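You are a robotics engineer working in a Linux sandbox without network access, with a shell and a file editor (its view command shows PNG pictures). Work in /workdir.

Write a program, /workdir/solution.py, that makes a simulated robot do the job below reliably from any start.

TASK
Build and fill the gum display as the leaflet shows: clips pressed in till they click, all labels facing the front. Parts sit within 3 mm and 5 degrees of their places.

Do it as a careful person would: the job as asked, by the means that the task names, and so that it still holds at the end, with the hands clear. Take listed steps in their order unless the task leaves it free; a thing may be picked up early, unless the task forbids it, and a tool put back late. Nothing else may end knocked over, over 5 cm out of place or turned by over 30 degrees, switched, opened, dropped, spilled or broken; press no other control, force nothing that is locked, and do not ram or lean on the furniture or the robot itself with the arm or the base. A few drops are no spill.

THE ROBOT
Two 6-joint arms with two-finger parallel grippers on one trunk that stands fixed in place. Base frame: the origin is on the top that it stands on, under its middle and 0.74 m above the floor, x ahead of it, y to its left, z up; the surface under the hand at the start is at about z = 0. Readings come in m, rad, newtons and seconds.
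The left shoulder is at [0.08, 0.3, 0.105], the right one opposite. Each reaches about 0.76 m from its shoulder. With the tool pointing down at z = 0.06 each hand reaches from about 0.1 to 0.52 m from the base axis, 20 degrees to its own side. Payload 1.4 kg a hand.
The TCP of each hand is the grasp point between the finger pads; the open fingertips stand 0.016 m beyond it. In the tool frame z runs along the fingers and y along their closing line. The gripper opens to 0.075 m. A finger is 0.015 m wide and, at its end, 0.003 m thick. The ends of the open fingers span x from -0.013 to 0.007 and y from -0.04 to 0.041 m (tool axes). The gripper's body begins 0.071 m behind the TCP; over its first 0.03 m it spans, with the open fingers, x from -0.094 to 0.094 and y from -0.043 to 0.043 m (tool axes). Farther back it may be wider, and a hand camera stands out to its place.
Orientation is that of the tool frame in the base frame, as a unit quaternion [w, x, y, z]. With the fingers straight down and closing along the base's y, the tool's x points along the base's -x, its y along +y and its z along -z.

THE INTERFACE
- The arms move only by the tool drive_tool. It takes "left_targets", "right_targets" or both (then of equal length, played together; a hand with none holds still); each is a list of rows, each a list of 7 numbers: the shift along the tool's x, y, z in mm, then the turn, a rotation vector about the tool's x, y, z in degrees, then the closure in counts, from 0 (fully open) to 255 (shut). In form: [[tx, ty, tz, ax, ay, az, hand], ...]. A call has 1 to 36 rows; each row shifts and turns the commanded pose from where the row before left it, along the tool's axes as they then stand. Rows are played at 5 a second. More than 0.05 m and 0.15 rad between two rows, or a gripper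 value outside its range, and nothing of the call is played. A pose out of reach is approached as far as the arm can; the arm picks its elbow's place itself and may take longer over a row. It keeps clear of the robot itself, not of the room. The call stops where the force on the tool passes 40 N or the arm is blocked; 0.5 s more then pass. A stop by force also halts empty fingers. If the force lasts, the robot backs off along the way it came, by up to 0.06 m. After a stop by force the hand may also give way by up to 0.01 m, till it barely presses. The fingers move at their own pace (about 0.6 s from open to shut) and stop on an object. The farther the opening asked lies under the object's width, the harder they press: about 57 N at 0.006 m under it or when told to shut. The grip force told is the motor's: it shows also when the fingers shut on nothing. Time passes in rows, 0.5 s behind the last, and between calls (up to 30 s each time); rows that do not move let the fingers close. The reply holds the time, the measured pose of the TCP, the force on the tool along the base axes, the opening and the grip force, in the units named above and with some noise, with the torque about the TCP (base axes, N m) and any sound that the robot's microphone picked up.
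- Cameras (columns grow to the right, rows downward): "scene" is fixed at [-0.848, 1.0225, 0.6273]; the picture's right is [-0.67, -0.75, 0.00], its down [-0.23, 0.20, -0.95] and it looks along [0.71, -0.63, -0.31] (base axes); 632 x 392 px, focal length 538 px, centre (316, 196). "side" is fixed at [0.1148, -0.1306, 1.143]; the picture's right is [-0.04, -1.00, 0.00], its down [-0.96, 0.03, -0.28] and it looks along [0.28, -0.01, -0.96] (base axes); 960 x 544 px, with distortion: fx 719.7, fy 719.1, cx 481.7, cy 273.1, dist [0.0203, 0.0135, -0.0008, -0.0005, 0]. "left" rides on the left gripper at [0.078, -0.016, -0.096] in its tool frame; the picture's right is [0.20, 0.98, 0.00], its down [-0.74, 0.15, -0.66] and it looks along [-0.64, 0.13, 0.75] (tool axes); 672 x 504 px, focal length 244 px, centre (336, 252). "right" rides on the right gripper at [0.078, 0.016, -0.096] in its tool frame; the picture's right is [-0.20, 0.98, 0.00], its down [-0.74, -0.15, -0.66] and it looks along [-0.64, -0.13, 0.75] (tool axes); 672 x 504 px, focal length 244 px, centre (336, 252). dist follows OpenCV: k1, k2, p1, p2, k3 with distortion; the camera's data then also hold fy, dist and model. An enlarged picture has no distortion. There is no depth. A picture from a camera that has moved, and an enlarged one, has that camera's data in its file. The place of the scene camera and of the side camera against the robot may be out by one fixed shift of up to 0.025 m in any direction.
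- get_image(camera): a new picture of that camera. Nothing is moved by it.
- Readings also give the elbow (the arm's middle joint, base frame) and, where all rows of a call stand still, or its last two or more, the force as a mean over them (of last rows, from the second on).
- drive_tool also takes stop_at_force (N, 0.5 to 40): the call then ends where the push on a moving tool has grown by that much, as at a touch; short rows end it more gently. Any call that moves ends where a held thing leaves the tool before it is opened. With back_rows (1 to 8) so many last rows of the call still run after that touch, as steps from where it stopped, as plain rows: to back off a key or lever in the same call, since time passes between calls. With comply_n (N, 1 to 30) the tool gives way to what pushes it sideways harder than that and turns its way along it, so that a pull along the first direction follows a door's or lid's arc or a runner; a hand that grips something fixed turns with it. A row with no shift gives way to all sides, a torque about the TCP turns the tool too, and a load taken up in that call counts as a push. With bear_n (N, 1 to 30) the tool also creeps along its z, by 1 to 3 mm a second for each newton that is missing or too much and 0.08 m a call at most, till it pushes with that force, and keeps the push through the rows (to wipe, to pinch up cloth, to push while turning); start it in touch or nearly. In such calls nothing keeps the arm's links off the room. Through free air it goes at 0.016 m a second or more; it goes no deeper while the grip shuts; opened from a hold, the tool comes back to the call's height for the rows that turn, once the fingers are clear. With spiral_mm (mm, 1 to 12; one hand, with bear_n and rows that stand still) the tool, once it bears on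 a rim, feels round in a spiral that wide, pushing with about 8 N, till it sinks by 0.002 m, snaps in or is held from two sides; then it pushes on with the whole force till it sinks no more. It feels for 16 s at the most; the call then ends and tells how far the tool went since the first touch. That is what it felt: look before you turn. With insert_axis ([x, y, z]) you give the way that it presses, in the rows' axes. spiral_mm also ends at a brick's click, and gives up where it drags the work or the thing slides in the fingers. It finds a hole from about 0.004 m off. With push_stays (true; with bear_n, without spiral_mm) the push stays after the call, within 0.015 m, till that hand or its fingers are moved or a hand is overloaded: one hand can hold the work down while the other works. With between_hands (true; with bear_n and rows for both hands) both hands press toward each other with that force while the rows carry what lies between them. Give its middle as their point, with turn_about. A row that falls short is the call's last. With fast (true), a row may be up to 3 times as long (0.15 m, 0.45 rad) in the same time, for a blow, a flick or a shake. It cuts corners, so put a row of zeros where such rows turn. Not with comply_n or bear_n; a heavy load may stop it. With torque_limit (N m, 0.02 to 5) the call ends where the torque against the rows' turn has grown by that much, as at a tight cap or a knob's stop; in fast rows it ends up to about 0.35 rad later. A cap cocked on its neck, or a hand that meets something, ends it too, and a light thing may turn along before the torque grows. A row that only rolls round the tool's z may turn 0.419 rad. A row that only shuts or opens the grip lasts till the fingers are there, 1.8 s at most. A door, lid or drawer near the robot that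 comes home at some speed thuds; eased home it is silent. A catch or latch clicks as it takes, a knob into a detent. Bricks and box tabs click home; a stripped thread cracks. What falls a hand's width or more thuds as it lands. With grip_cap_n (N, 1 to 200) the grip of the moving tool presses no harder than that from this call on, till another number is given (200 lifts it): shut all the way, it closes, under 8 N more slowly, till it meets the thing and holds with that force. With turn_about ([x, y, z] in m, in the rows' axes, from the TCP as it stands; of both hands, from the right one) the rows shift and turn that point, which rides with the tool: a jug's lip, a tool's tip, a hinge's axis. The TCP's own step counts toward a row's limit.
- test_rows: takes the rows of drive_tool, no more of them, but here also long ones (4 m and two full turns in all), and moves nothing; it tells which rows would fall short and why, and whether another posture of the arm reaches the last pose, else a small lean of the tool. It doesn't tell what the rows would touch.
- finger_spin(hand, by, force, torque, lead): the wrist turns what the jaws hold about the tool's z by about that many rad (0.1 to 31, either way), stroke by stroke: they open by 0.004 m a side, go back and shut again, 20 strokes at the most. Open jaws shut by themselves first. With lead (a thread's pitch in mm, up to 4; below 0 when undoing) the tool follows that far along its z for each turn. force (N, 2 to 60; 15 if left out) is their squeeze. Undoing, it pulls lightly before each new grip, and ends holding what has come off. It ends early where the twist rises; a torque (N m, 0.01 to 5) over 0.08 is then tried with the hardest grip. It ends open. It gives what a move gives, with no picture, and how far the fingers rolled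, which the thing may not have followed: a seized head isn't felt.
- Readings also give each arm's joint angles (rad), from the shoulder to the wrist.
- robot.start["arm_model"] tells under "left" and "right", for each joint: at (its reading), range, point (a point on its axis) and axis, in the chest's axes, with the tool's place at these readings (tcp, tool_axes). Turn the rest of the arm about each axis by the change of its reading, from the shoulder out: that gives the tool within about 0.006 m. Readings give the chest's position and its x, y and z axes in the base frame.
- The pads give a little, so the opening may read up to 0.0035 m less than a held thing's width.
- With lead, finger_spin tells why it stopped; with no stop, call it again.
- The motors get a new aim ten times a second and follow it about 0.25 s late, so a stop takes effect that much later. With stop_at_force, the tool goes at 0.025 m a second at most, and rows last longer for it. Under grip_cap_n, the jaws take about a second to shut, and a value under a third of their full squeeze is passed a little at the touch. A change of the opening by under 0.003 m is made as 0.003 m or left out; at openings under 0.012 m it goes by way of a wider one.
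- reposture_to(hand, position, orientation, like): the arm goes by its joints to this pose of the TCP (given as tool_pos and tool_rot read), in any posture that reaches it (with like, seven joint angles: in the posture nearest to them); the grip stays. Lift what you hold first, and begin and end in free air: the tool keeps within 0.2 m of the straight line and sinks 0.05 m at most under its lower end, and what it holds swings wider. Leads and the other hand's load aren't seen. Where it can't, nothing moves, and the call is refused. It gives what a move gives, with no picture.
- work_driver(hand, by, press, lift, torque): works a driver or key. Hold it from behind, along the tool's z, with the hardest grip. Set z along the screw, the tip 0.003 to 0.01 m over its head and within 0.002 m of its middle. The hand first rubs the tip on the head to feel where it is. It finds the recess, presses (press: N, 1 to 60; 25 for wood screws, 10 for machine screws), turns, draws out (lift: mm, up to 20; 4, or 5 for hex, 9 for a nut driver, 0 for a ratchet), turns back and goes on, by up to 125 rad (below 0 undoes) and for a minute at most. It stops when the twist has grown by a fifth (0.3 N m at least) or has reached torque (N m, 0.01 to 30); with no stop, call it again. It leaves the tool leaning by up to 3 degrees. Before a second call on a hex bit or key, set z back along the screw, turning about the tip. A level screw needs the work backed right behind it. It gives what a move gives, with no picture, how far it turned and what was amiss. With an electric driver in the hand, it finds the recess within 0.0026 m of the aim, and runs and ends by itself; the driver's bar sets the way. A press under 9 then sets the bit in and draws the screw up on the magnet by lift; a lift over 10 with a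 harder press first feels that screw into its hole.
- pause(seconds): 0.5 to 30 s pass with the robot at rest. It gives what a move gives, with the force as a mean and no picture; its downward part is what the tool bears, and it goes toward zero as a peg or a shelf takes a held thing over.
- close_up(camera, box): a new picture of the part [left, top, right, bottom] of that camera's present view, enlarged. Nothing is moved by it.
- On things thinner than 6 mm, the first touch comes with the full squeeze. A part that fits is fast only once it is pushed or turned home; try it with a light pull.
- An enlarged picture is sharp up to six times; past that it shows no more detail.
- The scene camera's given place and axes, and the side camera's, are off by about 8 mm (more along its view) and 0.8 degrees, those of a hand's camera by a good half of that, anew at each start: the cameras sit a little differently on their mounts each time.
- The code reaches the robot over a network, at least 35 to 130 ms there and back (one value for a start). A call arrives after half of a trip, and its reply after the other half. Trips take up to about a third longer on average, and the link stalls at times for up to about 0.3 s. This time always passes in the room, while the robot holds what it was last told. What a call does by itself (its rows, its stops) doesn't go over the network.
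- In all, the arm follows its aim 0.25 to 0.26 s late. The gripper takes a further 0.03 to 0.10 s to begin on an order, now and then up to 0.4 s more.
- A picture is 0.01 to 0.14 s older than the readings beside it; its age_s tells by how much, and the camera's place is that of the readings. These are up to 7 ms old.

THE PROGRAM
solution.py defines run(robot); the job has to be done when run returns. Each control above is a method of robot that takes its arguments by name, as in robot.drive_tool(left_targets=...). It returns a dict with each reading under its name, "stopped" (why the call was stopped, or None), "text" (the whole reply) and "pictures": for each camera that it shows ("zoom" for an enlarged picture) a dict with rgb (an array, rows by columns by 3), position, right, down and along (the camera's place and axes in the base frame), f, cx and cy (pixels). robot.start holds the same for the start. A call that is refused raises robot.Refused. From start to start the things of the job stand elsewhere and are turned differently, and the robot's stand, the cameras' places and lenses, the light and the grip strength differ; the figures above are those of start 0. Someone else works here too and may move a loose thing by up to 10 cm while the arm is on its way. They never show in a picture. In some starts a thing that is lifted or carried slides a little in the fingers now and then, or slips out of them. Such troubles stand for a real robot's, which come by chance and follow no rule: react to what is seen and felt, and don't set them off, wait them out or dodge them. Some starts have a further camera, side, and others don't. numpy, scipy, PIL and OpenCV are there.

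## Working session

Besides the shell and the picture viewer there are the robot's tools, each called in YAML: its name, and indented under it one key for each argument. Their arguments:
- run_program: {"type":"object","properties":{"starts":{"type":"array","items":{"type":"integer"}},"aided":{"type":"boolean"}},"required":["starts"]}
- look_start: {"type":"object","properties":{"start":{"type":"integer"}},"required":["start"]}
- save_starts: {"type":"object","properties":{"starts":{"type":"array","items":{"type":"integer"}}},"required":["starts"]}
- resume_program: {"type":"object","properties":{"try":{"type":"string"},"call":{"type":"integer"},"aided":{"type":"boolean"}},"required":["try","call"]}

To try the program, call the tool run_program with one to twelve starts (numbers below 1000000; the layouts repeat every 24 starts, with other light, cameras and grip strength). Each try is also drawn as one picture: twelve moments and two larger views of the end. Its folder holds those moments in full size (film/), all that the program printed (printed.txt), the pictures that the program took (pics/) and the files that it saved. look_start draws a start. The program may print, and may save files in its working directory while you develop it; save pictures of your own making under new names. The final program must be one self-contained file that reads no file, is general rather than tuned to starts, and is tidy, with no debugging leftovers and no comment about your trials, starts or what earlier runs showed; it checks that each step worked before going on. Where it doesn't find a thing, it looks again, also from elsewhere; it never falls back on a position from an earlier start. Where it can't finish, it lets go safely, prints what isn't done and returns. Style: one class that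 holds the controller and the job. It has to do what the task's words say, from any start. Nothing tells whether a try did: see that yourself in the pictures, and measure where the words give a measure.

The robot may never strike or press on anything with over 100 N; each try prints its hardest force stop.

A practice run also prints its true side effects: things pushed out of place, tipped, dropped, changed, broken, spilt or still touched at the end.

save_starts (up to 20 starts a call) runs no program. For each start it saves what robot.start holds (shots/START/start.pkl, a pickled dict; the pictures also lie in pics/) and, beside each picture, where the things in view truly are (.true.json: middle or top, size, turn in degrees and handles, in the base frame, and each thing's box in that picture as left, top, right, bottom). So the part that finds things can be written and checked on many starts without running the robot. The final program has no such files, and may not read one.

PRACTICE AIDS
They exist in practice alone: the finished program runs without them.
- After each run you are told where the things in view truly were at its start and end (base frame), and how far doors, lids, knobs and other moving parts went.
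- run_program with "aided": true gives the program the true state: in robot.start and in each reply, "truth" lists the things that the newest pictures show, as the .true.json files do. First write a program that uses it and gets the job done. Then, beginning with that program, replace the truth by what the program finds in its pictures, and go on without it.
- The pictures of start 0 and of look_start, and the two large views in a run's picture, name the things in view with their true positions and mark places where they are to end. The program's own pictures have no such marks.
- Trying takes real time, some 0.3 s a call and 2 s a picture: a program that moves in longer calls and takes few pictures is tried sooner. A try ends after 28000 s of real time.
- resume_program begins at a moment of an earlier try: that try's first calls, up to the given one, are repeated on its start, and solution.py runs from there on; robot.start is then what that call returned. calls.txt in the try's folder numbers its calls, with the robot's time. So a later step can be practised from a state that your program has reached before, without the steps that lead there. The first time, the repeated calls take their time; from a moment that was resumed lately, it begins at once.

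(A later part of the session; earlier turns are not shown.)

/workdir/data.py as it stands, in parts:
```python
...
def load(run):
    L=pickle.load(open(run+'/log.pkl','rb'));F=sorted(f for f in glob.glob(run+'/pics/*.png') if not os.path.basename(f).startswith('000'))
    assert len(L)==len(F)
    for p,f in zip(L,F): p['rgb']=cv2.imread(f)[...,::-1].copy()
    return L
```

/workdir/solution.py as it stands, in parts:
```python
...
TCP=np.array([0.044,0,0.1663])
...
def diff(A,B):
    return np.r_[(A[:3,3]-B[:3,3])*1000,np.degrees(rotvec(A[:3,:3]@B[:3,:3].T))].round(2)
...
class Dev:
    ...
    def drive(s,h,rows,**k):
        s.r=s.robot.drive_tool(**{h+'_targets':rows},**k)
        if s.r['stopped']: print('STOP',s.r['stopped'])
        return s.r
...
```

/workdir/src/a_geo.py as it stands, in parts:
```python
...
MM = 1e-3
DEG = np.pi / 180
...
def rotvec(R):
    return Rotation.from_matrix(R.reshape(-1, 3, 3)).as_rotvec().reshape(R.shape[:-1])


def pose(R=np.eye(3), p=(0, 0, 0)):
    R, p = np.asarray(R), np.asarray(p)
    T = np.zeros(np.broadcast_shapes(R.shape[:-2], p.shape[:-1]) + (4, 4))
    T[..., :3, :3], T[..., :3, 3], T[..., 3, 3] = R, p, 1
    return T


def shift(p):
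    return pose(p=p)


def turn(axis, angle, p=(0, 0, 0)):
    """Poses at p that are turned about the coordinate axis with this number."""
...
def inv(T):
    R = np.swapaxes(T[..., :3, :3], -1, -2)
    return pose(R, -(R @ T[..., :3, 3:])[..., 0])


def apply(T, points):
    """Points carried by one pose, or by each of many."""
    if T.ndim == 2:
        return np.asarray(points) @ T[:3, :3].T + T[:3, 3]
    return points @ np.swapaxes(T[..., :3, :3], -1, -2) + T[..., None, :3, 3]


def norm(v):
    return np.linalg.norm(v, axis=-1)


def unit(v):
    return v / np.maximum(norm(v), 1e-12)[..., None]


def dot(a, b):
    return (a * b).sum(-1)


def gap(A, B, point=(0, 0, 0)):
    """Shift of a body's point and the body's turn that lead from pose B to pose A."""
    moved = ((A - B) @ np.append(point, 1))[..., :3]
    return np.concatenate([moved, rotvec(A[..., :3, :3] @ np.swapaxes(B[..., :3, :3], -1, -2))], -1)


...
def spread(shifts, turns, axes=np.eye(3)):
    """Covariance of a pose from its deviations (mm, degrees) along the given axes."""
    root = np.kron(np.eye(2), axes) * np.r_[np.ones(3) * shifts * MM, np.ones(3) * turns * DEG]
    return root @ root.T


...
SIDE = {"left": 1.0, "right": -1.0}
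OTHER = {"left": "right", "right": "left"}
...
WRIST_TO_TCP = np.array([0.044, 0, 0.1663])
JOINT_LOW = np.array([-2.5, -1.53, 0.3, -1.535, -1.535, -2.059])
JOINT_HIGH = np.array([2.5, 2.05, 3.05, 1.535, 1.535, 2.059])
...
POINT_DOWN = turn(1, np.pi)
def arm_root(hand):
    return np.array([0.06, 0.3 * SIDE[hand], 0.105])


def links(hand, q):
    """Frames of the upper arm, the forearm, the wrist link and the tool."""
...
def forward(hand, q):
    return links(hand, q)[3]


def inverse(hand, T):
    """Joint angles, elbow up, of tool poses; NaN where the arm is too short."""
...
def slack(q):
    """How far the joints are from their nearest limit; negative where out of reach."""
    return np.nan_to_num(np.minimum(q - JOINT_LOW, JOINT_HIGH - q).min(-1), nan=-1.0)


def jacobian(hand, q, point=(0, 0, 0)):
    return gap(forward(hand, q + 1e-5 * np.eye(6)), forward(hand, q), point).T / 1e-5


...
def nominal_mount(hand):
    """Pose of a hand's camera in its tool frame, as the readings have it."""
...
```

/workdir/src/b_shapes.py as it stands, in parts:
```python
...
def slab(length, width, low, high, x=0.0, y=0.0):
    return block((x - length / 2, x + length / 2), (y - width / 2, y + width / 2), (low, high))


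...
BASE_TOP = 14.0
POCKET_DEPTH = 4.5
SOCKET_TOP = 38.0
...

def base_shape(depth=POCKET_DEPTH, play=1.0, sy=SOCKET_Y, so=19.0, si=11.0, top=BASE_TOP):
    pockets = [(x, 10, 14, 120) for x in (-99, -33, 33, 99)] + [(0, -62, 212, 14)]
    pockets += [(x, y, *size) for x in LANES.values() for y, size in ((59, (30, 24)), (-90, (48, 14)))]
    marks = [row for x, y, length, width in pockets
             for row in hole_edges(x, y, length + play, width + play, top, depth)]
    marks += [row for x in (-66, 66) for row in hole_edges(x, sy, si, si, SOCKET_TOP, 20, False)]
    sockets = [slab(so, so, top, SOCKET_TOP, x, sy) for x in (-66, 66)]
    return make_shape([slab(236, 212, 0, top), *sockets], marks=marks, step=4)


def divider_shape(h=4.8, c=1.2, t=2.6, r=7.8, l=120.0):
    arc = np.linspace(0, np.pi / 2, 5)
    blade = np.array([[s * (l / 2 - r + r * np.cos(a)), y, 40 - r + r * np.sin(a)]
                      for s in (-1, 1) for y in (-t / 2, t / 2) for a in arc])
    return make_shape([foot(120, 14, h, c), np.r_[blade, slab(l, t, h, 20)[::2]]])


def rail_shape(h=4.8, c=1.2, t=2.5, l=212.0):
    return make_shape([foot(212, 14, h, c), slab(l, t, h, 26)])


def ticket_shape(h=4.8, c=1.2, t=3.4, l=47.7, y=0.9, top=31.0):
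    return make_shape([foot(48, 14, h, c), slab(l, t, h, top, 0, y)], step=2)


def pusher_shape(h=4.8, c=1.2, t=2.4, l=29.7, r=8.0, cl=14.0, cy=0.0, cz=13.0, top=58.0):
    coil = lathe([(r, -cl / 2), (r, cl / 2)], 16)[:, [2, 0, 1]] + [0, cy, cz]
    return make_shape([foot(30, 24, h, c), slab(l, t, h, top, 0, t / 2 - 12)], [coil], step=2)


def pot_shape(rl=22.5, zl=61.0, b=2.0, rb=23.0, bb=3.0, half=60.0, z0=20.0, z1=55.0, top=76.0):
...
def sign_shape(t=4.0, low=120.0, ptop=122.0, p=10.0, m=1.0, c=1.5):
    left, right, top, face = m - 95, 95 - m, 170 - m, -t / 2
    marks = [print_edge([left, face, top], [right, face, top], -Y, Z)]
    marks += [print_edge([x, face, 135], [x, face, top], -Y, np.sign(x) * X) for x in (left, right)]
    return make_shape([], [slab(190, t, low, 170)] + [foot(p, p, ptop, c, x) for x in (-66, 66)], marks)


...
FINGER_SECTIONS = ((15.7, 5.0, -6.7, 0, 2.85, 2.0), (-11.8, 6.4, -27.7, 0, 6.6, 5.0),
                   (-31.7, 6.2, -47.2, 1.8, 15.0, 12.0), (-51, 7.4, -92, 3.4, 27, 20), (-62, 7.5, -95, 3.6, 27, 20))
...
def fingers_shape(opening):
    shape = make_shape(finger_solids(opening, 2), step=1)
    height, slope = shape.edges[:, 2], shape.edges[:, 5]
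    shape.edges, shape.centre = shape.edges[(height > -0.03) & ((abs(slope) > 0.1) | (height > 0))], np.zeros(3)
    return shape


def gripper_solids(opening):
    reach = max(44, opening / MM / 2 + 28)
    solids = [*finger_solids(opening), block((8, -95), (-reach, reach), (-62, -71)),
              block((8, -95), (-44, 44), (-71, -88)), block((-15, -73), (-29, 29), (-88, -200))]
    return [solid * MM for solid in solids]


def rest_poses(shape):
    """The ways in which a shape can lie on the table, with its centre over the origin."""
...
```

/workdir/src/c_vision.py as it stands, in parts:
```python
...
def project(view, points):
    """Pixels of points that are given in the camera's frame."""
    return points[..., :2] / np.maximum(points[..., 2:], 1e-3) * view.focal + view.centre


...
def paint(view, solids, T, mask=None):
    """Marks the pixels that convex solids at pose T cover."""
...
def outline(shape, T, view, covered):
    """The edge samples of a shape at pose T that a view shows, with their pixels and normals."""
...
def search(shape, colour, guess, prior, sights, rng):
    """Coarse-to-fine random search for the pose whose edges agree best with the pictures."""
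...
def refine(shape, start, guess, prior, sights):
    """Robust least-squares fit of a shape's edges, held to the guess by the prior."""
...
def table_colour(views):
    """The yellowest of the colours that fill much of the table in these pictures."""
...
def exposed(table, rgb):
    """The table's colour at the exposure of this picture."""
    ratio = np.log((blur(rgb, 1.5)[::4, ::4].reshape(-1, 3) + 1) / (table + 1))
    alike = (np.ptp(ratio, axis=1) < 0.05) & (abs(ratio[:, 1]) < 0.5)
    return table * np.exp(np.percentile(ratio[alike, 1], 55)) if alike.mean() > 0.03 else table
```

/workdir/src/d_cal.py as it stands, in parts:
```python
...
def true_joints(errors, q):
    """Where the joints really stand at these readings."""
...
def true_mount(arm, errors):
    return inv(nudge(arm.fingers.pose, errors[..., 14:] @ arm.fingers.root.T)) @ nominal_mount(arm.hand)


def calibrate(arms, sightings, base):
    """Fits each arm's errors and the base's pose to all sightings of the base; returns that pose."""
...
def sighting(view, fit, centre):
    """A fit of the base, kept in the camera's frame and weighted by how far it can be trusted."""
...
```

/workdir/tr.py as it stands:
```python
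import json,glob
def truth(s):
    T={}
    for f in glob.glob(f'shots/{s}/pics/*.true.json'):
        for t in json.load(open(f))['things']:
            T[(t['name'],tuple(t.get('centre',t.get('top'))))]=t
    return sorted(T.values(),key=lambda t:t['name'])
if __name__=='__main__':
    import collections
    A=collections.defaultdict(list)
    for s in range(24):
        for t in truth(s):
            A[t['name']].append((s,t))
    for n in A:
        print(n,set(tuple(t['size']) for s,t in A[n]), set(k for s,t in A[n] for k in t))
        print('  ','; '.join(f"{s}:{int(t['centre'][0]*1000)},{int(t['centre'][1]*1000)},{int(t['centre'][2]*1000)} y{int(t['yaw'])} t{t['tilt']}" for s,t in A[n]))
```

View /workdir/v/a.png

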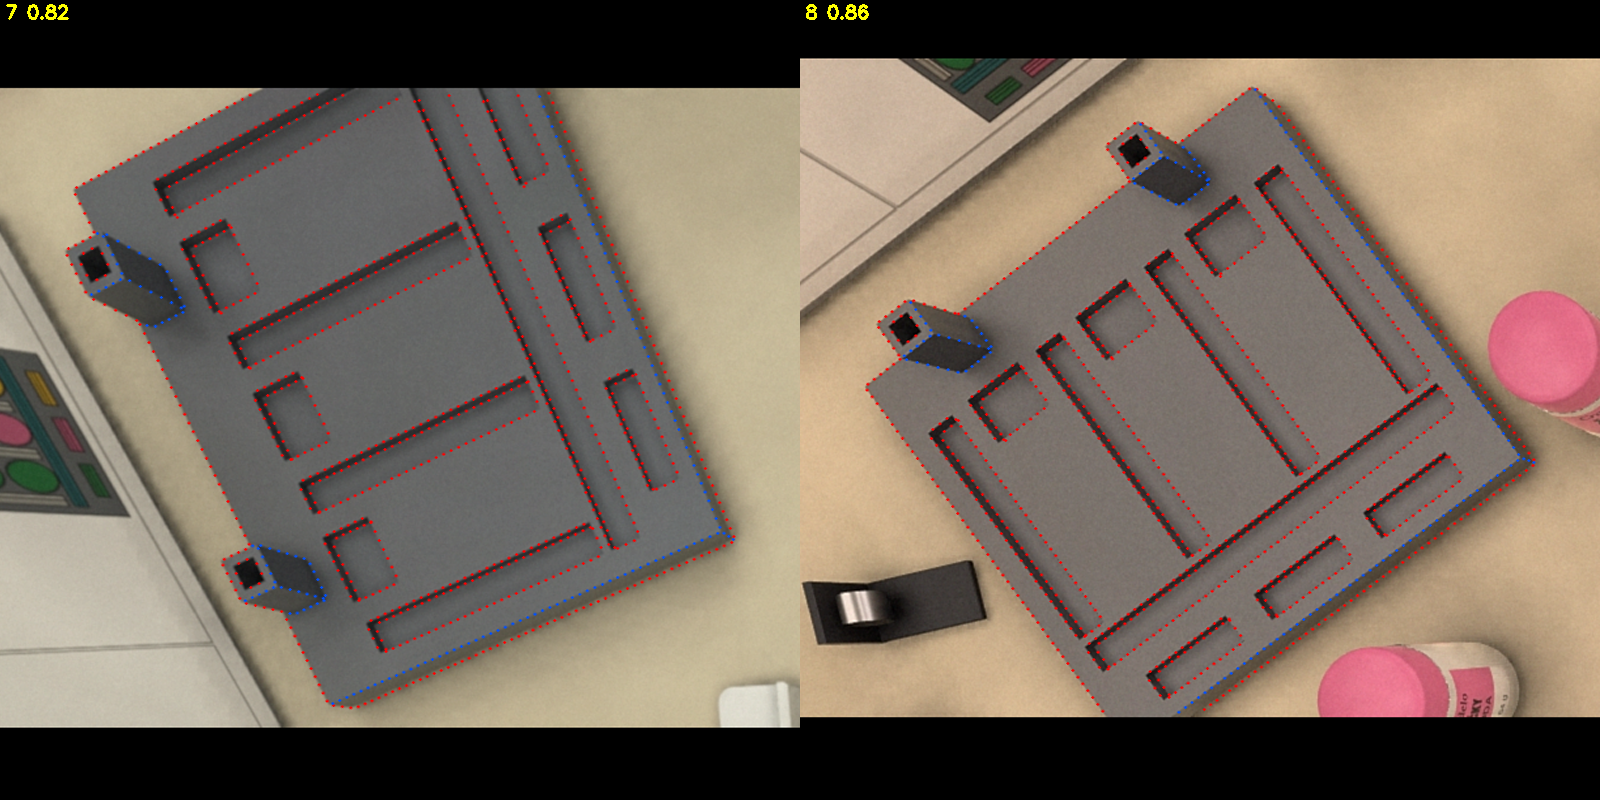

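```bash
cd /workdir && sed -i 's/^POCKET_DEPTH = 4.5/POCKET_DEPTH = 4.7/; s/play=1.0, sy=SOCKET_Y, so=19.0, si=11.0/play=1.1, sy=SOCKET_Y, so=18.8, si=10.8/' src/b_shapes.py && cat > src/e_space.py <<'E'
# ---------------------------------------------------------------- free space

def obstacle(T, corners, round_=False):
    """The box, or upright cylinder, at pose T that holds these corners."""
    low, high = corners.min(0), corners.max(0)
    half = (high - low) / 2
    radius = half[0] * round_
    centre, extent = apply(T, low + half), abs(T[:3, :3]) @ half
    return Record(axes=T[:3, :3], centre=centre, half=half - [radius, radius, 0], radius=radius,
                  low=centre - extent, high=centre + extent)


def obstacles_of(shape, T):
    return [obstacle(T, solid, len(solid) > 99) for solid in shape.solids]


def clearance(points, radii, obstacles, balls=None, enough=0.03):
    """For each set of spheres, its least distance to the obstacles and to further spheres."""
    flat, radii = points.reshape(-1, 3), np.broadcast_to(radii, points.shape[:-1]).ravel()
    least = np.full(len(flat), enough)
    low, high = flat.T - (radii + enough), flat.T + (radii + enough)
    lowest, highest = low.min(1, initial=9), high.max(1, initial=-9)

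    def within(a, b):
        if (a > highest).any() or (b < lowest).any():
            return []
        near = np.flatnonzero((low[2] < b[2]) & (low[1] < b[1]) & (high[1] > a[1]))
        return near[(low[0, near] < b[0]) & (high[0, near] > a[0])]

    for thing in obstacles:
        near = within(thing.low, thing.high)
        if len(near):
            x, y, z = (abs((flat[near] - thing.centre) @ thing.axes) - thing.half).T
            out = np.hypot(x.clip(0), y.clip(0)) + np.maximum(x, y).clip(max=0) - thing.radius
            out = np.hypot(out.clip(0), z.clip(0)) + np.maximum(out, z).clip(max=0)
            least[near] = np.minimum(least[near], out - radii[near])
    for group in np.array_split(balls, len(balls) // 12 + 1) if balls is not None else ():
        near = within((group[:, :3] - group[:, 3:]).min(0), (group[:, :3] + group[:, 3:]).max(0))
        if len(near):
            least[near] = np.minimum(least[near], (cdist(flat[near], group[:, :3]) - group[:, 3]).min(1) - radii[near])
    return least.reshape(points.shape[:-1]).min(-1)


def chain(a, b, radius, count):
    return np.c_[np.linspace(a, b, count), np.full(count, radius)] * MM


def finger_balls():
    rows, sections = [], np.array(FINGER_SECTIONS)[::-1].T
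    for z in (14.2, 10.5, 6, 1, -5, -12, -20, -30, -41, -53):
        x0, x1, inner, outer = (np.interp(z, sections[0], column) for column in sections[1:5])
        r = (outer - inner) / 2
        count = round((x0 - x1 - 1.5 * r) / max(4.5, 1.9 * r)) + 1
        rows.append(chain([x0 - 0.8 * r, inner + r, z], [x1 + 0.8 * r, inner + r, z], r, count))
    return np.concatenate(rows)


FINGER_BALLS = finger_balls()
HAND_BALLS = np.concatenate([chain([-2, y, -75], [-85, y, -75], 17, 5) for y in (-33, -11, 11, 33)]
                            + [chain([87, -15, -106], [87, 15, -106], 21, 3), chain([60, 0, -114], [0, 0, -120], 20, 3),
                               chain([-78, 0, -100], [-44, 0, -110], 26, 2), chain([-44, 0, -112], [-44, 0, -140], 36, 2)])
LINK_BALLS = (chain([0, 0, 66], [0, 0, 264], 50, 4), chain([30, 0, 50], [245, 0, 60], 46, 6),
              chain([-25, 0, -74], [25, 0, -74], 44, 2))
FIXTURES = [obstacle(turn(1, -12 * DEG, [-0.04, 0, 0]), slab(60, 60, 0, 900) * MM, True),
            obstacle(shift([-0.04, 0, 0]), slab(120, 120, 0, 90) * MM, True)]
FIXTURES += [obstacle(shift(arm_root(hand) * [1, 1, 0]), solid * MM, round_) for hand in SIDE
             for solid, round_ in ((slab(76, 204, 0, 22), False), (slab(120, 120, 0, 150), True))]
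JOINT_LEVERS = np.array([0.45, 0.45, 0.4, 0.26, 0.2, 0.13])
ROOM = 0.022


def tool_balls(opening, load=()):
    """Spheres (x, y, z, radius) that stand for the gripper and the points of its load."""
    finger = FINGER_BALLS + [0, opening / 2, 0, 0]
    return np.r_[finger, finger * [1, -1, 1, 1], HAND_BALLS, np.c_[np.reshape(load, (-1, 3)), np.zeros(len(load))]]


def placed(T, balls):
    return np.c_[apply(T, balls[:, :3]), balls[:, 3]]


def arm_balls(hand, q, tool):
    return np.concatenate([placed(T, balls) for T, balls in zip(links(hand, q), (*LINK_BALLS, tool))])


def room(space, q):
    """The free distance round an arm in each of these postures."""
    groups = (*LINK_BALLS, space.tool)
    frames = links(space.hand, q)
    points = np.concatenate([apply(T, balls[:, :3]) for T, balls in zip(frames, groups)], 1)
    radii = np.concatenate(groups)[:, 3]
    free = np.minimum(clearance(points, radii, space.obstacles, space.other), (points[..., 2] - radii).min(1) - space.floor)
    outer = space.tool[norm(space.tool[:, :3] + WRIST_TO_TCP) > 0.11][::3]
    for T, balls in zip(frames, LINK_BALLS[:2]):
        local, axis = apply(inv(T) @ frames[3], outer[:, :3]) - balls[0, :3], balls[-1, :3] - balls[0, :3]
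        apart = norm(local - (local @ axis / dot(axis, axis)).clip(0, 1)[..., None] * axis)
        free = np.minimum(free, (apart - outer[:, 3]).min(1) - balls[0, 3])
    return free


def stride(a, b):
    return norm((a - b) * JOINT_LEVERS)


def raised(space, q, height):
    """The posture with the TCP that much higher, tilted where the joints' limits ask for it."""
    goal, weights = shift(height * Z) @ forward(space.hand, q), np.repeat([1, 0.04], 3)
    free = np.ones(6)
    for _ in range(8):
        J = jacobian(space.hand, q) * weights[:, None] * free
        q = q + np.linalg.solve(J.T @ J + 2e-4 * np.eye(6), J.T @ (gap(goal, forward(space.hand, q)) * weights)).clip(-0.3, 0.3)
        free = free * ((q > space.low) & (q < space.high))
        q = q.clip(space.low, space.high)
    return q


def find_path(space, start, goal, rng):
    """Postures between which the arm can go straight in joint space, or None."""
    ends = room(space, np.array([start, goal])) - 2 * MM

    def passable(a, b):
        q = np.linspace(a, b, int(stride(a, b) / 0.012) + 2)
        wanted = np.minimum(ends[0] + 0.15 * stride(q, start), ends[1] + 0.15 * stride(q, goal)).clip(max=ROOM)
        return all((room(space, q[k::3]) >= wanted[k::3]).all() for k in range(min(3, len(q))))

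    if passable(start, goal):
        return [start, goal]
    trees = [[[start]], [[goal]]]
    for tree, height in product(trees, (0.03, 0.03, 0.04, 0.05, 0.07, 0.08)):
        above_it = raised(space, tree[-1][-1], height)
        if passable(tree[-1][-1], above_it):
            tree.append(tree[-1] + [above_it])
    pairs = sorted(product(*trees), key=lambda pair: len(pair[0]) ** 2 + len(pair[1]) ** 2)
    path = next((a + b[::-1] for a, b in pairs if passable(a[-1], b[-1])), None)
    for attempt in range(0 if path else 500):
        tree, other = trees[attempt % 2], trees[1 - attempt % 2]
        aim = (start + rng.random() * (goal - start) + rng.normal([0, -0.3, -0.1, 0, 0, 0], 0.6)).clip(space.low, space.high)
        branch = min(tree, key=lambda b: stride(b[-1], aim) * rng.uniform(1, 1.5))
        step = branch[-1] + (aim - branch[-1]) * min(1, rng.uniform(0.02, 0.2) / stride(aim, branch[-1]))
        if passable(branch[-1], step):
            tree.append(branch + [step])
            twin = min(other, key=lambda b: stride(b[-1], step) * rng.uniform(1, 1.5))
            if passable(step, twin[-1]):
                path = (tree[-1] + twin[::-1])[::-1 if attempt % 2 else 1]
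                break
    for _ in range(16 if path else 0):
        i, j = np.sort(rng.integers(len(path) - 1, size=2))
        a, b = (path[k] + rng.random() * (path[k + 1] - path[k]) for k in (i, j))
        if i < j and passable(a, b):
            path = path[:i + 1] + [a, b] + path[j + 1:]
    return path


def paced(hand, path, step=0.045):
    """Postures along a path, one for each row of a drive."""
    q = np.concatenate([np.linspace(a, b, int(stride(a, b) / 0.002) + 2) for a, b in zip(path, path[1:])])
    T = forward(hand, q)
    moves = gap(T[1:], T[:-1])
    effort = np.max([norm(moves[:, :3]) / step, norm(moves[:, 3:]) / 0.14, abs(np.diff(q, axis=0)).max(1) / 0.2], 0)
    spent = np.r_[0, np.cumsum(effort)]
    marks = np.linspace(0, spent[-1], int(spent[-1]) + 2)[1:]
    return np.stack([np.interp(marks, spent, joint) for joint in q.T], 1)


E
cat > src/x_exp.py <<'E'
import pickle,time
np.set_printoptions(precision=2,suppress=True,linewidth=200)
U=np.r_[[1e3]*3,[180/np.pi]*3]
BASE=base_shape()
SH={'divider':divider_shape(),'rail':rail_shape(),'ticket':ticket_shape(),'pusher':pusher_shape(),'pot':pot_shape(),'sign':sign_shape(),'base':BASE}
COL={'divider':'white','rail':'teal','pusher':'black','sign':'teal','base':'dark'}
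class Exp:
    def __init__(s,robot):
        s.robot=robot;s.rng=np.random.default_rng(0);s.log=open('log.txt','w');s.data=[];s.S=[];s.obs=[]
        s.arms={h:Record(hand=h,errors=np.zeros(20),mount=nominal_mount(h),grip=0,table=None) for h in SIDE}
        s.read(robot.start)
        for a in s.arms.values(): a.aim=a.q
    def p(s,*a): print(*a,file=s.log,flush=True)
    def read(s,r):
        s.r=r
        for h,a in s.arms.items():
            j=r[h+'_joint angles'];k=-SIDE[h];a.q=np.array([k*j[0],j[1],j[3],j[4],k*(j[5]-np.pi/2),k*j[6]]);a.opening=r[h+'_opening']
            a.force=np.array(r.get(h+'_mean force',r[h+'_contact_force']));a.torque=np.array(r[h+'_wrist_torque'])
    def tool(s,a): return forward(a.hand,true_joints(a.errors,a.q))
    def toread(s,a,q):
        r=q
        for _ in range(3): r=r+q-true_joints(a.errors,r)
        return r
    def play(s,a,Q,**k):
        for i in range(0,len(Q),36):
            T=forward(a.hand,np.r_[[a.aim],Q[i:i+36]]);D=inv(T[:-1])@T[1:]
            rows=np.c_[D[:,:3,3]/MM,rotvec(D[:,:3,:3])/DEG,np.full(len(D),a.grip)].tolist()
            s.read(s.robot.drive_tool(**{a.hand+'_targets':rows},**k));a.aim=Q[i:i+36][-1]
            s.data.append((a.hand,a.aim,a.q,a.force,a.torque,s.r['time_s']))
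            if s.r['stopped'] or 'lick' in s.r['text'] or 'ound' in s.r['text']: s.p('TEXT',s.r['stopped'],[l for l in s.r['text'].split('\n') if not l.startswith(('left_','right_','chest'))],[k for k in s.r if not k.startswith(('left_','right_'))])
    def goq(s,a,q,step=.045): s.play(a,paced(a.hand,[a.aim,np.array(q)],step))
    def go(s,a,T,load=()):
        o=s.arms[OTHER[a.hand]]
        sp=Record(hand=a.hand,tool=tool_balls(a.opening,load),obstacles=FIXTURES+s.obs,other=arm_balls(o.hand,true_joints(o.errors,o.q),tool_balls(o.opening)),floor=0,low=JOINT_LOW+.06,high=JOINT_HIGH-.06)
        q=inverse(a.hand,T) if T.ndim==2 else T;assert slack(s.toread(a,q))>0,q
        t0=time.time();path=find_path(sp,true_joints(a.errors,a.aim),q,s.rng);s.p('path',len(path),'%.2f'%(time.time()-t0))
        s.play(a,paced(a.hand,[a.aim]+[s.toread(a,q) for q in path[1:]]))
    def settle(s,a,T,n=4,tol=.4,step=.02):
        q=s.toread(a,inverse(a.hand,T))
        for i in range(n):
            s.goq(a,a.aim+(q-a.q),step);e=gap(s.tool(a),T)*U;s.p(' settle',e,(a.aim-a.q)/DEG,a.force)
            if norm(e[:3])<tol and norm(e[3:])<tol: break
    def grip(s,a,w,**k):
        a.grip=float(np.clip(255*(1-w/.075),0,255));t=s.r['time_s'];s.play(a,a.aim[None],**k);s.p('grip',w,a.opening,s.r[a.hand+'_grip_force'],'%.1f s'%(s.r['time_s']-t))
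    def look(s,a,pts=None):
        if pts is None: p=s.robot.get_image(camera=a.hand)['pictures'][a.hand]
        else:
            u=project(a.lens,apply(inv(s.tool(a)@a.mount),pts));lo,hi=u.min(0).clip(0),np.minimum(u.max(0),[672,504]);size=np.array([672,504])*np.clip(((hi-lo+40)/[672,504]).max(),1/5,1)
            lo=((lo+hi-size)/2).clip(0,[672,504]-size);p=s.robot.close_up(camera=a.hand,box=[*lo.tolist(),*(lo+size).tolist()])['pictures']['zoom']
        u,_,vt=np.linalg.svd(np.c_[p['right'],p['down'],p['along']]);C=pose(u@vt,p['position']);q=inverse(a.hand,C@inv(nominal_mount(a.hand)))
        v=Record(rgb=p['rgb'].astype(np.float32),focal=p['f'],centre=np.array([p['cx'],p['cy']])-.5,hand=a.hand,q=q,opening=a.opening,tones=None,maps={},table=None)
        if pts is None: a.lens=v
        s.place(v);return v
    def place(s,v):
        a=s.arms[v.hand];v.tool=forward(a.hand,true_joints(a.errors,v.q));v.pose=v.tool@a.mount
        if a.table is not None and v.table is None: v.table=exposed(a.table,v.rgb)
        v.cov=cv2.dilate(paint(v,gripper_solids(v.opening),v.tool),np.ones((int(v.focal/35),)*2,np.uint8))
    def fit(s,sh,col,H,pr,v,name=None,cov=None):
        si=[(v,v.cov if cov is None else cov)]
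        r=max((refine(sh,search(sh,col,g,pr,si,s.rng),g,pr*4,si) for g in H),key=lambda r:r.quality)
        if name:
            im=v.rgb.astype(np.uint8)[...,::-1].copy()
            for u in outline(sh,r.pose,*si[0]).pixels: cv2.circle(im,tuple((u*8).round().astype(int)),7,(0,0,255),-1,cv2.LINE_AA,3)
            cv2.imwrite(f'fit_{len(s.data):03d}_{name}.jpg',im)
        return r
    def calib(s):
        s.truth=s.robot.start['truth'];t=[t for t in s.truth if t['name']=='display base'][0];s.B=TB=turn(2,t['yaw']*DEG,[*t['centre'][:2],0])
        s.obs=[obstacle(shift([*t['centre'][:2],0]),slab(*[1e3*max(t['size'][:2])]*2,0,2e3*t['centre'][2])*MM,True) for t in s.truth]
        for h,a in s.arms.items(): s.goq(a,[a.q[0],-.1,1.5,1.4,0,a.q[5]])
        s.goq(s.arms['left'],[1.3,-.2,1.5,1.5,0,0])
        for h in ('right','left'):
            a=s.arms[h];v=s.look(a);a.table=table_colour([v]);s.place(v);sh=fingers_shape(.075);pr=spread(4,.35);si=[(Record(**{**vars(v),'pose':nominal_mount(h)}),0*v.cov)]
            f=refine(sh,search(sh,'dark',np.eye(4),pr,si,s.rng),np.eye(4),pr,si);a.fingers=Record(pose=f.pose,root=np.linalg.cholesky(f.covariance+spread(.3,.1)));a.mount=true_mount(a,a.errors);s.p(h,f.quality,gap(f.pose,np.eye(4))*U)
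            if h=='right': s.arms['left'].fingers=a.fingers
            Q=s.rng.uniform(JOINT_LOW+.05,JOINT_HIGH-.05,(200000,6));T=forward(h,Q);C=T@a.mount;b=apply(inv(C),TB[None,:3,3])[:,0];u=b[:,:2]/b[:,2:]
            ok=(b[:,2]>.15)&(norm(b)<.42)&(abs(u[:,0])<.6)&(u[:,1]<-.3)&(u[:,1]>-.7)&(T[:,2,3]>.22)&(C[:,2,3]>.24)&(T[:,0,3]<.5)&(T[:,0,3]>.2)&(T[:,2,2]<-.2)&(norm(inverse(h,T)-Q)<.01)&(Q[:,1]>-.5)
            Q=Q[ok];P=[Q[0]]
            for k in range(5): P.append(Q[cdist(Q,P).min(1).argmax()])
            for q in sorted(P,key=lambda q:q[5]):
                s.go(a,q);v=s.look(a,apply(s.B,BASE.corners));J=jacobian(h,v.q,apply(inv(v.tool),s.B[:3,3]))
                r=s.fit(BASE,'dark',[s.B]*3,J@J.T*(1.2*DEG)**2+spread(3,.3),v,'base');s.p('base',r.quality,gap(r.pose,s.B)*U)
                if r.quality>.7: s.S.append(sighting(v,r,BASE.centre));s.B=calibrate(s.arms,s.S,s.B)
            s.go(a,np.array([1.3*SIDE[h],-.2,1.5,1.3,0,0]))
        s.p('base err',gap(s.B,TB)*U,*[a.errors for a in s.arms.values()])
    def guess(s,t):
        k=t['name'].split()[-1];sh=SH[k];p=[*t['centre'][:2],0];y=t['yaw']*DEG
        return sh,COL.get(k,t['name'].split()[0]),[turn(2,y+j*np.pi/2,p)@R for R in rest_poses(sh) if abs(np.arccos(R[2,2])/DEG-t['tilt'])<6 and R[2,1]>-.01 and abs(R[2,0])<.5 for j in range(4)]
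    def near(s,x,y): return min(s.truth,key=lambda t:norm(np.array(t['centre'][:2])-[x,y]))
E
cat > src/x1.py <<'E'
def run(robot):
    s=Exp(robot);s.calib();a=s.arms['right']
    print('CAL',len(s.data));pickle.dump((s.B,s.truth,s.obs,{h:{k:v for k,v in vars(a).items() if k!='lens'} for h,a in s.arms.items()}),open('state.pkl','wb'))
    s.grip(a,0)
    for xy,yaw,tilt in (((.27,-.27),0,0),((.26,-.07),1.8,.5)):
        T=turn(2,.8*(tilt>0),[*xy,.016])@turn(1,-tilt)@turn(2,yaw)@POINT_DOWN
        s.go(a,shift(.04*Z)@T);s.settle(a,shift(.04*Z)@T,6,.1);s.settle(a,shift(.008*Z)@T,6,.1)
        A=forward(a.hand,a.aim)
        for d in (*range(3,40,3),):
            s.goq(a,inverse(a.hand,shift(-d*MM*Z)@A));s.p('down',d,gap(s.tool(a),T)*U,(a.aim-a.q)/DEG,a.force,a.torque)
            if norm(a.force)>24 or s.r['stopped']: break
        s.read(robot.pause(seconds=3));s.p('pause',gap(s.tool(a),T)*U,(a.aim-a.q)/DEG,a.force,a.torque)
        s.goq(a,inverse(a.hand,shift(.01*Z)@A));s.p('up',gap(s.tool(a),T)*U,(a.aim-a.q)/DEG,a.force)
        s.play(a,paced(a.hand,[a.aim,inverse(a.hand,shift(-.03*Z)@A)],.004),stop_at_force=8);s.p('guard',gap(s.tool(a),T)*U,(a.aim-a.q)/DEG,a.force,s.r['time_s'])
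        a.aim=a.q;s.goq(a,inverse(a.hand,shift(.01*Z)@A));s.p('up',gap(s.tool(a),T)*U,(a.aim-a.q)/DEG,a.force)
        s.goq(a,inverse(a.hand,shift(-.004*Z)@A));t=s.r['time_s']
        s.play(a,np.array([a.aim]*10),bear_n=20,push_stays=True,insert_axis=(-T[2,:3]).tolist());s.p('bear',gap(s.tool(a),T)*U,(a.aim-a.q)/DEG,a.force,s.r['time_s']-t,s.r['text'][:300])
        a.aim=a.q;s.goq(a,inverse(a.hand,shift(.01*Z)@A));s.p('up',gap(s.tool(a),T)*U,(a.aim-a.q)/DEG,a.force)
        s.goq(a,inverse(a.hand,shift(.04*Z)@A));s.p('up',gap(s.tool(a),T)*U,(a.aim-a.q)/DEG,a.force)
    s.p(robot.test_rows(right_targets=[[0,0,-10,0,0,0,255],[0,0,-900,0,0,0,255]]))
    pickle.dump(s.data,open('data.pkl','wb'))
E
cat > mk.sh <<'E'
cat src/a_geo.py src/b_shapes.py src/c_vision.py src/d_cal.py src/e_space.py "$@" > solution.py
E
sh mk.sh src/x_exp.py src/x1.py; python -c "import solution"
```

```text
(no output)
```

run_program:
  starts: [0]
  aided: true

```text
start 0: the program crashed; ended at 5 s after 4 calls; force stops 0; side effects: none; picture: runs/008_start0/film.png
truly, at the start (base frame, m): display base middle [0.434, -0.169, 0.019], turned -76.0 degrees; mint gum pot middle [0.428, -0.362, 0.038], turned -100.0 degrees; mint gum pot middle [0.33, -0.359, 0.038], turned 28.0 degrees; strawberry gum pot middle [0.18, -0.268, 0.038], turned -176.0 degrees; strawberry gum pot middle [0.64, -0.39, 0.038], turned 76.0 degrees; lemon gum pot middle [0.516, -0.637, 0.038], turned -28.0 degrees; lemon gum pot middle [0.493, -0.428, 0.038], turned -91.0 degrees; header sign middle [0.428, -0.541, 0.089], turned -173.0 degrees; lane divider middle [0.381, -0.003, 0.02], turned -83.0 degrees; lane divider middle [0.293, 0.087, 0.02], turned -83.0 degrees; lane divider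 middle [0.254, 0.359, 0.005], turned 113.0 degrees; lane divider middle [0.471, 0.106, 0.005], turned -139.0 degrees; front rail middle [0.409, 0.254, 0.013], turned 18.0 degrees; pusher middle [0.153, -0.065, 0.012], turned -103.0 degrees; mint price ticket middle [0.419, -0.467, 0.004], turned -167.0 degrees; pusher middle [0.232, 0.023, 0.012], turned 86.0 degrees
truly, at the end (base frame, m): display base middle [0.434, -0.169, 0.019], turned -76.0 degrees; mint gum pot middle [0.428, -0.362, 0.038], turned -100.0 degrees; mint gum pot middle [0.33, -0.359, 0.038], turned 28.0 degrees; strawberry gum pot middle [0.18, -0.268, 0.038], turned -176.0 degrees; strawberry gum pot middle [0.64, -0.39, 0.038], turned 76.0 degrees; lemon gum pot middle [0.516, -0.637, 0.038], turned -28.0 degrees; lemon gum pot middle [0.493, -0.428, 0.038], turned -91.0 degrees; header sign middle [0.428, -0.541, 0.089], turned -173.0 degrees; lane divider middle [0.381, -0.003, 0.02], turned -83.0 degrees; lane divider middle [0.293, 0.087, 0.02], turned -83.0 degrees; lane divider middle [0.254, 0.359, 0.005], turned 113.0 degrees; lane divider middle [0.471, 0.106, 0.005], turned -139.0 degrees; front rail middle [0.409, 0.254, 0.013], turned 18.0 degrees; pusher middle [0.153, -0.065, 0.012], turned -103.0 degrees; mint price ticket middle [0.419, -0.467, 0.004], turned -167.0 degrees; pusher middle [0.232, 0.023, 0.012], turned 86.0 degrees
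Traceback (most recent call last):
  File "solution.py", line 951, in run
    s=Exp(robot);s.calib();a=s.arms['right']
                 ~~~~~~~^^
  File "solution.py", line 941, in calib
    s.go(a,q);v=s.look(a,apply(s.B,BASE.corners));J=jacobian(h,v.q,apply(inv(v.tool),s.B[:3,3]))
    ~~~~^^^^^
  File "solution.py", line 897, in go
    t0=time.time();path=find_path(sp,true_joints(a.errors,a.aim),q,s.rng);s.p('path',len(path),'%.2f'%(time.time()-t0))
                                                                                     ~~~^^^^^^
TypeError: object of type 'NoneType' has no len()
```

```bash
cd /workdir && sed -i 's/chain(\[0, 0, 66\], \[0, 0, 264\], 50, 4)/chain([0, 0, 125], [0, 0, 264], 50, 3)/; s/slab(120, 120, 0, 150)/slab(110, 110, 0, 145)/' src/e_space.py && sed -i 's/            Q=Q\[ok\];P=\[Q\[0\]\]/            Q=Q[ok];Q=Q[room(Record(hand=h,tool=tool_balls(.075),obstacles=FIXTURES+s.obs,other=None,floor=0),Q)>.02];P=[Q[0]];s.p(len(Q))/' src/x_exp.py && cat > t2.py <<'E'
exec(open('solution.py').read())
sp=Record(hand='right',tool=tool_balls(.075),obstacles=FIXTURES,other=None,floor=0)
for q in ([0,-.2,1.5,1.5,0,0],[0,-.2,1.5,1.5,-.6,1.9],[0,.44,1.32,1.4,0,0],[0,1.1,.5,.5,0,0],[0,0,1.5,-1.5,0,0],[0,0,1.5,0,1.5,0],[0,-.5,2.3,1.3,0,0],[0,.5,2.2,-.5,0,0]): print(room(sp,np.array([q],float))*1e3,forward('right',np.array(q))[:3,3])
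E
sh mk.sh src/x_exp.py src/x1.py; python t2.py
```

```text
[30.] [ 0.29 -0.3   0.25]
[30.] [ 0.32 -0.17  0.31]
[25.34] [ 0.4  -0.3   0.12]
[28.2] [ 0.75 -0.3   0.12]
[30.] [ 0.36 -0.3   0.69]
[30.] [ 0.41 -0.47  0.41]
[-8.91] [ 0.17 -0.3   0.1 ]
[-65.12] [ 0.53 -0.3  -0.04]
```

run_program:
  starts: [0]
  aided: true

```text
start 0: the program crashed; ended at 36 s after 20 calls; force stops 0; side effects: none; picture: runs/009_start0/film.png
truly, at the start (base frame, m): display base middle [0.434, -0.169, 0.019], turned -76.0 degrees; mint gum pot middle [0.428, -0.362, 0.038], turned -100.0 degrees; mint gum pot middle [0.33, -0.359, 0.038], turned 28.0 degrees; strawberry gum pot middle [0.18, -0.268, 0.038], turned -176.0 degrees; strawberry gum pot middle [0.64, -0.39, 0.038], turned 76.0 degrees; lemon gum pot middle [0.516, -0.637, 0.038], turned -28.0 degrees; lemon gum pot middle [0.493, -0.428, 0.038], turned -91.0 degrees; header sign middle [0.428, -0.541, 0.089], turned -173.0 degrees; lane divider middle [0.381, -0.003, 0.02], turned -83.0 degrees; lane divider middle [0.293, 0.087, 0.02], turned -83.0 degrees; lane divider middle [0.254, 0.359, 0.005], turned 113.0 degrees; lane divider middle [0.471, 0.106, 0.005], turned -139.0 degrees; front rail middle [0.409, 0.254, 0.013], turned 18.0 degrees; pusher middle [0.153, -0.065, 0.012], turned -103.0 degrees; mint price ticket middle [0.419, -0.467, 0.004], turned -167.0 degrees; pusher middle [0.232, 0.023, 0.012], turned 86.0 degrees
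truly, at the end (base frame, m): display base middle [0.434, -0.169, 0.019], turned -76.0 degrees; mint gum pot middle [0.428, -0.362, 0.038], turned -100.0 degrees; mint gum pot middle [0.33, -0.359, 0.038], turned 28.0 degrees; strawberry gum pot middle [0.18, -0.268, 0.038], turned -176.0 degrees; strawberry gum pot middle [0.64, -0.39, 0.038], turned 76.0 degrees; lemon gum pot middle [0.516, -0.637, 0.038], turned -28.0 degrees; lemon gum pot middle [0.493, -0.428, 0.038], turned -91.0 degrees; header sign middle [0.428, -0.541, 0.089], turned -173.0 degrees; lane divider middle [0.381, -0.003, 0.02], turned -83.0 degrees; lane divider middle [0.293, 0.087, 0.02], turned -83.0 degrees; lane divider middle [0.254, 0.359, 0.005], turned 113.0 degrees; lane divider middle [0.471, 0.106, 0.005], turned -139.0 degrees; front rail middle [0.409, 0.254, 0.013], turned 18.0 degrees; pusher middle [0.153, -0.065, 0.012], turned -103.0 degrees; mint price ticket middle [0.419, -0.467, 0.004], turned -167.0 degrees; pusher middle [0.232, 0.023, 0.012], turned 86.0 degrees
Traceback (most recent call last):
  File "solution.py", line 951, in run
    s=Exp(robot);s.calib();a=s.arms['right']
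                 ~~~~~~~^^
  File "solution.py", line 941, in calib
    s.go(a,q);v=s.look(a,apply(s.B,BASE.corners));J=jacobian(h,v.q,apply(inv(v.tool),s.B[:3,3]))
    ~~~~^^^^^
  File "solution.py", line 897, in go
    t0=time.time();path=find_path(sp,true_joints(a.errors,a.aim),q,s.rng);s.p('path',len(path),'%.2f'%(time.time()-t0))
                                                                                     ~~~^^^^^^
TypeError: object of type 'NoneType' has no len()
```

```bash
cd /workdir && cat runs/009_start0/log.txt | sed 's/  */ /g' | cut -c1-700
```

```text
right 0.8594456946111235 [-1.71 -0.3 -3.29 0.09 0.25 0.13]
26
path 2 0.00
base 0.8947772971534897 [-2.89 15.84 3.74 1. -0.3 1.98]
path 2 0.00
base 0.8600670878363477 [ 8.32 -14.38 0.34 -1.15 -1.46 0.46]
path 2 0.00
base 0.9132990879903495 [ 0.62 1.58 -0.58 -0.23 -0.11 0.2 ]
path 2 0.00
base 0.9057767923948942 [ 0.11 -1.7 -0.41 0.11 0.38 -0.05]
path 2 0.00
base 0.8469291598116824 [-2.41 -0.1 -1.29 0.4 0.27 0.27]
path 2 0.00
base 0.8586557820531898 [ 0.4 -0.12 0.86 0.39 0.3 -0.2 ]
path 2 0.00
left 0.8155288867325831 [-5.7 1.24 5.98 0.09 0.11 0.22]
7
path 2 0.00
base 0.8652152066673507 [15.77 8.72 -8.54 1.86 -1.55 -0.85]
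```

```bash
cd /workdir && cat >> src/e_space.py <<'E'
def viewpoints(hand, target, distances, rng, count=3000):
    """Random postures in which the hand's camera sees a point from above, beyond the fingertips."""
    bearing = np.arctan2(*(target - arm_root(hand))[1::-1])
    pitch, lean, roll, across, down, distance = rng.uniform([-1.7, -1.1, -2, -0.6, -0.6, distances[0]],
                                                            [0.2, 1.1, 2, 0.6, -0.3, distances[1]], (count, 6)).T
    T = turn(2, bearing) @ turn(1, pitch) @ turn(0, lean) @ POINT_DOWN @ turn(2, roll)
    seen = unit(np.c_[across, down, np.ones(count)]) * distance[:, None]
    T[:, :3, 3] = target - (T @ nominal_mount(hand) @ shift(seen))[:, :3, 3]
    steepness = ((T @ nominal_mount(hand))[:, 2, 3] - target[2]) / distance
    q = inverse(hand, T)
    keep = (slack(q) > 0.08) & (steepness > 0.6)
    return q[keep], steepness[keep]


E
python - <<'E'
s=open('src/x_exp.py').read()
i=s.index("            Q=s.rng.uniform(JOINT_LOW");j=s.index("Q=Q[room(")
s=s[:i]+"            Q,_=viewpoints(h,TB[:3,3],(.28,.38),s.rng);Q=Q[forward(h,Q)[:,2,3]>.2];"+s[j:]
s=s.replace("for k in range(5): P.append","for k in range(4): P.append")
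open('src/x_exp.py','w').write(s)
E
sh mk.sh src/x_exp.py src/x1.py; cat > t2.py <<'E'
exec(open('solution.py').read())
from tr import truth
rng=np.random.default_rng(0)
obs=[obstacle(shift([*t['centre'][:2],0]),slab(*[1e3*max(t['size'][:2])]*2,0,2e3*t['centre'][2])*MM,True) for t in truth(0)]
for h in SIDE:
  sp=Record(hand=h,tool=tool_balls(.075),obstacles=FIXTURES+obs,other=None,floor=0,low=JOINT_LOW+.06,high=JOINT_HIGH-.06)
  Q=np.concatenate([viewpoints(h,np.array(p),(.15,.3),rng)[0] for p in ([.434,-.169,0],[.15,0,0],[.3,-.6,0],[.5,-.65,0])]);Q=Q[room(sp,Q)>.005];print(len(Q));o=[]
  for k in range(40):
    t=time.time();p=find_path(sp,*rng.choice(Q,2),rng);o.append('%s:%.2f'%(p and len(p),time.time()-t))
  print(*o)
E
python t2.py
```

```text
652
6:0.08 8:0.06 2:0.00 None:0.66 2:0.00 2:0.00 2:0.00 2:0.00 2:0.00 2:0.00 2:0.00 2:0.00 9:0.05 2:0.00 8:0.15 None:0.78 2:0.00 6:0.05 2:0.00 8:0.05 2:0.00 2:0.00 2:0.00 2:0.00 2:0.00 2:0.00 None:0.37 8:0.05 2:0.00 None:0.67 2:0.00 None:0.73 None:0.70 2:0.00 6:0.06 2:0.00 7:0.06 2:0.00 None:0.63 2:0.00
1274
10:0.07 8:0.06 8:0.07 2:0.00 2:0.00 2:0.00 9:0.09 12:0.14 2:0.00 2:0.00 8:0.06 2:0.00 2:0.00 7:0.16 10:0.10 8:0.08 6:0.08 2:0.00 7:0.06 6:0.05 2:0.00 2:0.00 2:0.00 None:0.67 8:0.07 None:0.41 9:0.12 9:0.08 8:0.10 12:0.09 2:0.00 None:0.68 9:0.36 12:0.07 7:0.05 2:0.00 2:0.00 8:0.06 13:0.07 2:0.00
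```

```bash
cd /workdir && sed -i 's/    t=time.time();p=find_path(sp,\*rng.choice(Q,2),rng);o.append.*/    E=rng.choice(Q,2);p=find_path(sp,*E,rng)\n    if p is None: print(h,*[(q,forward(h,q)[:3,3],room(sp,np.array([q]+[raised(sp,q,z) for z in (.03,.1,.2)]))*1e3) for q in E],sep="\\n   ")/' t2.py; python t2.py | sed 's/array//g' | head -24
```

```text
652
left
   (([-1.53, -0.28,  2.37,  0.64,  0.19,  0.84]), ([0.07, 0.04, 0.06]), ([10.77, 27.33, 29.02, 30.  ]))
   (([-1.15,  0.85,  0.74,  0.95, -0.45,  1.  ]), ([ 0.39, -0.17,  0.15]), ([22.58, 23.23, 22.88, 21.87]))
left
   (([-1.32,  1.07,  0.87,  0.51, -1.05,  1.32]), ([ 0.36, -0.21,  0.1 ]), ([14.64, 26.62, 26.35, 25.04]))
   (([-0.72,  0.36,  1.53,  1.35,  0.2 ,  0.18]), ([0.27, 0.08, 0.1 ]), ([27.57, 27.64, 30.  , 30.  ]))
left
   (([-1.6 , -0.38,  2.32,  0.5 , -0.42, -1.12]), ([ 0.08, -0.01,  0.12]), ([ 8.15, 12.05, 22.42, 30.  ]))
   (([-0.38, -0.57,  2.79,  0.44,  0.84, -1.  ]), ([0.15, 0.1 , 0.08]), ([15.35, 11.05,  8.49, 15.2 ]))
left
   (([-1.29,  0.72,  1.34,  0.53, -0.85,  1.22]), ([ 0.35, -0.15,  0.1 ]), ([21.85, 21.88, 21.9 , 22.22]))
   (([-0.73, -0.08,  2.27,  0.9 ,  0.32, -0.73]), ([0.17, 0.1 , 0.05]), ([22.47, 30.  , 30.  , 30.  ]))
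left
   (([-1.51, -0.1 ,  1.8 ,  1.17,  0.2 ,  0.46]), ([0.06, 0.03, 0.15]), ([30., 30., 30., 30.]))
   (([-0.44,  1.02,  0.59,  1.45,  0.6 , -0.57]), ([ 0.44, -0.  ,  0.09]), ([17.06, 24.75, 22.58, 21.92]))
left
   (([-1.26, -0.2 ,  2.02,  0.72,  0.17, -0.5 ]), ([ 0.11, -0.02,  0.15]), ([30., 30., 30., 30.]))
   (([-0.91,  0.81,  1.02,  0.55, -0.03,  1.  ]), ([ 0.47, -0.16,  0.09]), ([18.32, 22.3 , 23.53, 22.32]))
left
   (([-1.27,  0.75,  1.05,  0.78, -1.02,  0.35]), ([ 0.35, -0.13,  0.15]), ([21.9 , 21.91, 22.36, 21.97]))
   (([-0.55,  0.51,  1.81, -0.15,  0.63, -1.22]), ([ 0.43, -0.08,  0.1 ]), ([14.28, 24.86, 26.74, 26.25]))

1274
```

```bash
cd /workdir && sed -i 's/(apart - outer\[:, 3\]).min(1) - balls\[0, 3\])/2 * ((apart - outer[:, 3]).min(1) - balls[0, 3]))/' src/e_space.py; sh mk.sh src/x_exp.py src/x1.py; python t2.py | sed 's/array//g' | head -24
```

```text
652
left
   (([-1.53, -0.28,  2.37,  0.64,  0.19,  0.84]), ([0.07, 0.04, 0.06]), ([10.77, 27.33, 29.02, 30.  ]))
   (([-1.15,  0.85,  0.74,  0.95, -0.45,  1.  ]), ([ 0.39, -0.17,  0.15]), ([22.58, 23.23, 22.88, 21.87]))
left
   (([-1.02,  0.66,  0.87,  1.02, -0.33,  0.24]), ([ 0.39, -0.11,  0.17]), ([22.01, 21.85, 21.88, 22.46]))
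   (([-0.72,  0.82,  0.97,  0.67,  0.19, -0.98]), ([ 0.46, -0.14,  0.1 ]), ([22.3 , 22.42, 23.85, 22.14]))
left
   (([-1.3 ,  0.16,  1.65,  1.25, -0.14, -1.57]), ([ 0.13, -0.03,  0.12]), ([30., 30., 30., 30.]))
   (([-1.3 ,  0.94,  0.58,  0.96, -0.74,  1.3 ]), ([ 0.35, -0.21,  0.19]), ([24.09, 24.89, 23.27, 22.05]))
left
   (([-0.94,  0.85,  1.2 ,  1.4 ,  0.81, -0.05]), ([ 0.17, -0.07,  0.05]), ([12.76, 22.22, 22.29, 25.5 ]))
   (([-1.25,  0.38,  1.38,  1.23, -0.25, -1.7 ]), ([ 0.19, -0.09,  0.12]), ([27.  , 26.56, 27.84, 30.  ]))

1242
right
   (([-1.34,  0.72,  1.19,  1.2 , -0.76,  0.7 ]), ([ 0.29, -0.67,  0.1 ]), ([21.85, 21.85, 21.97, 23.15]))
   (([-1.27, -0.17,  1.98,  0.91, -0.72, -0.59]), ([ 0.23, -0.54,  0.15]), ([30., 30., 30., 30.]))
right
   (([ 1.62, -0.23,  2.08,  1.16,  0.68,  0.51]), ([ 0.14, -0.09,  0.13]), ([30.  , 30.  , 30.  , 27.57]))
   (([-1.18,  0.79,  0.93,  1.22, -0.7 ,  1.11]), ([ 0.37, -0.69,  0.14]), ([22.07, 22.24, 22.1 , 21.85]))
```

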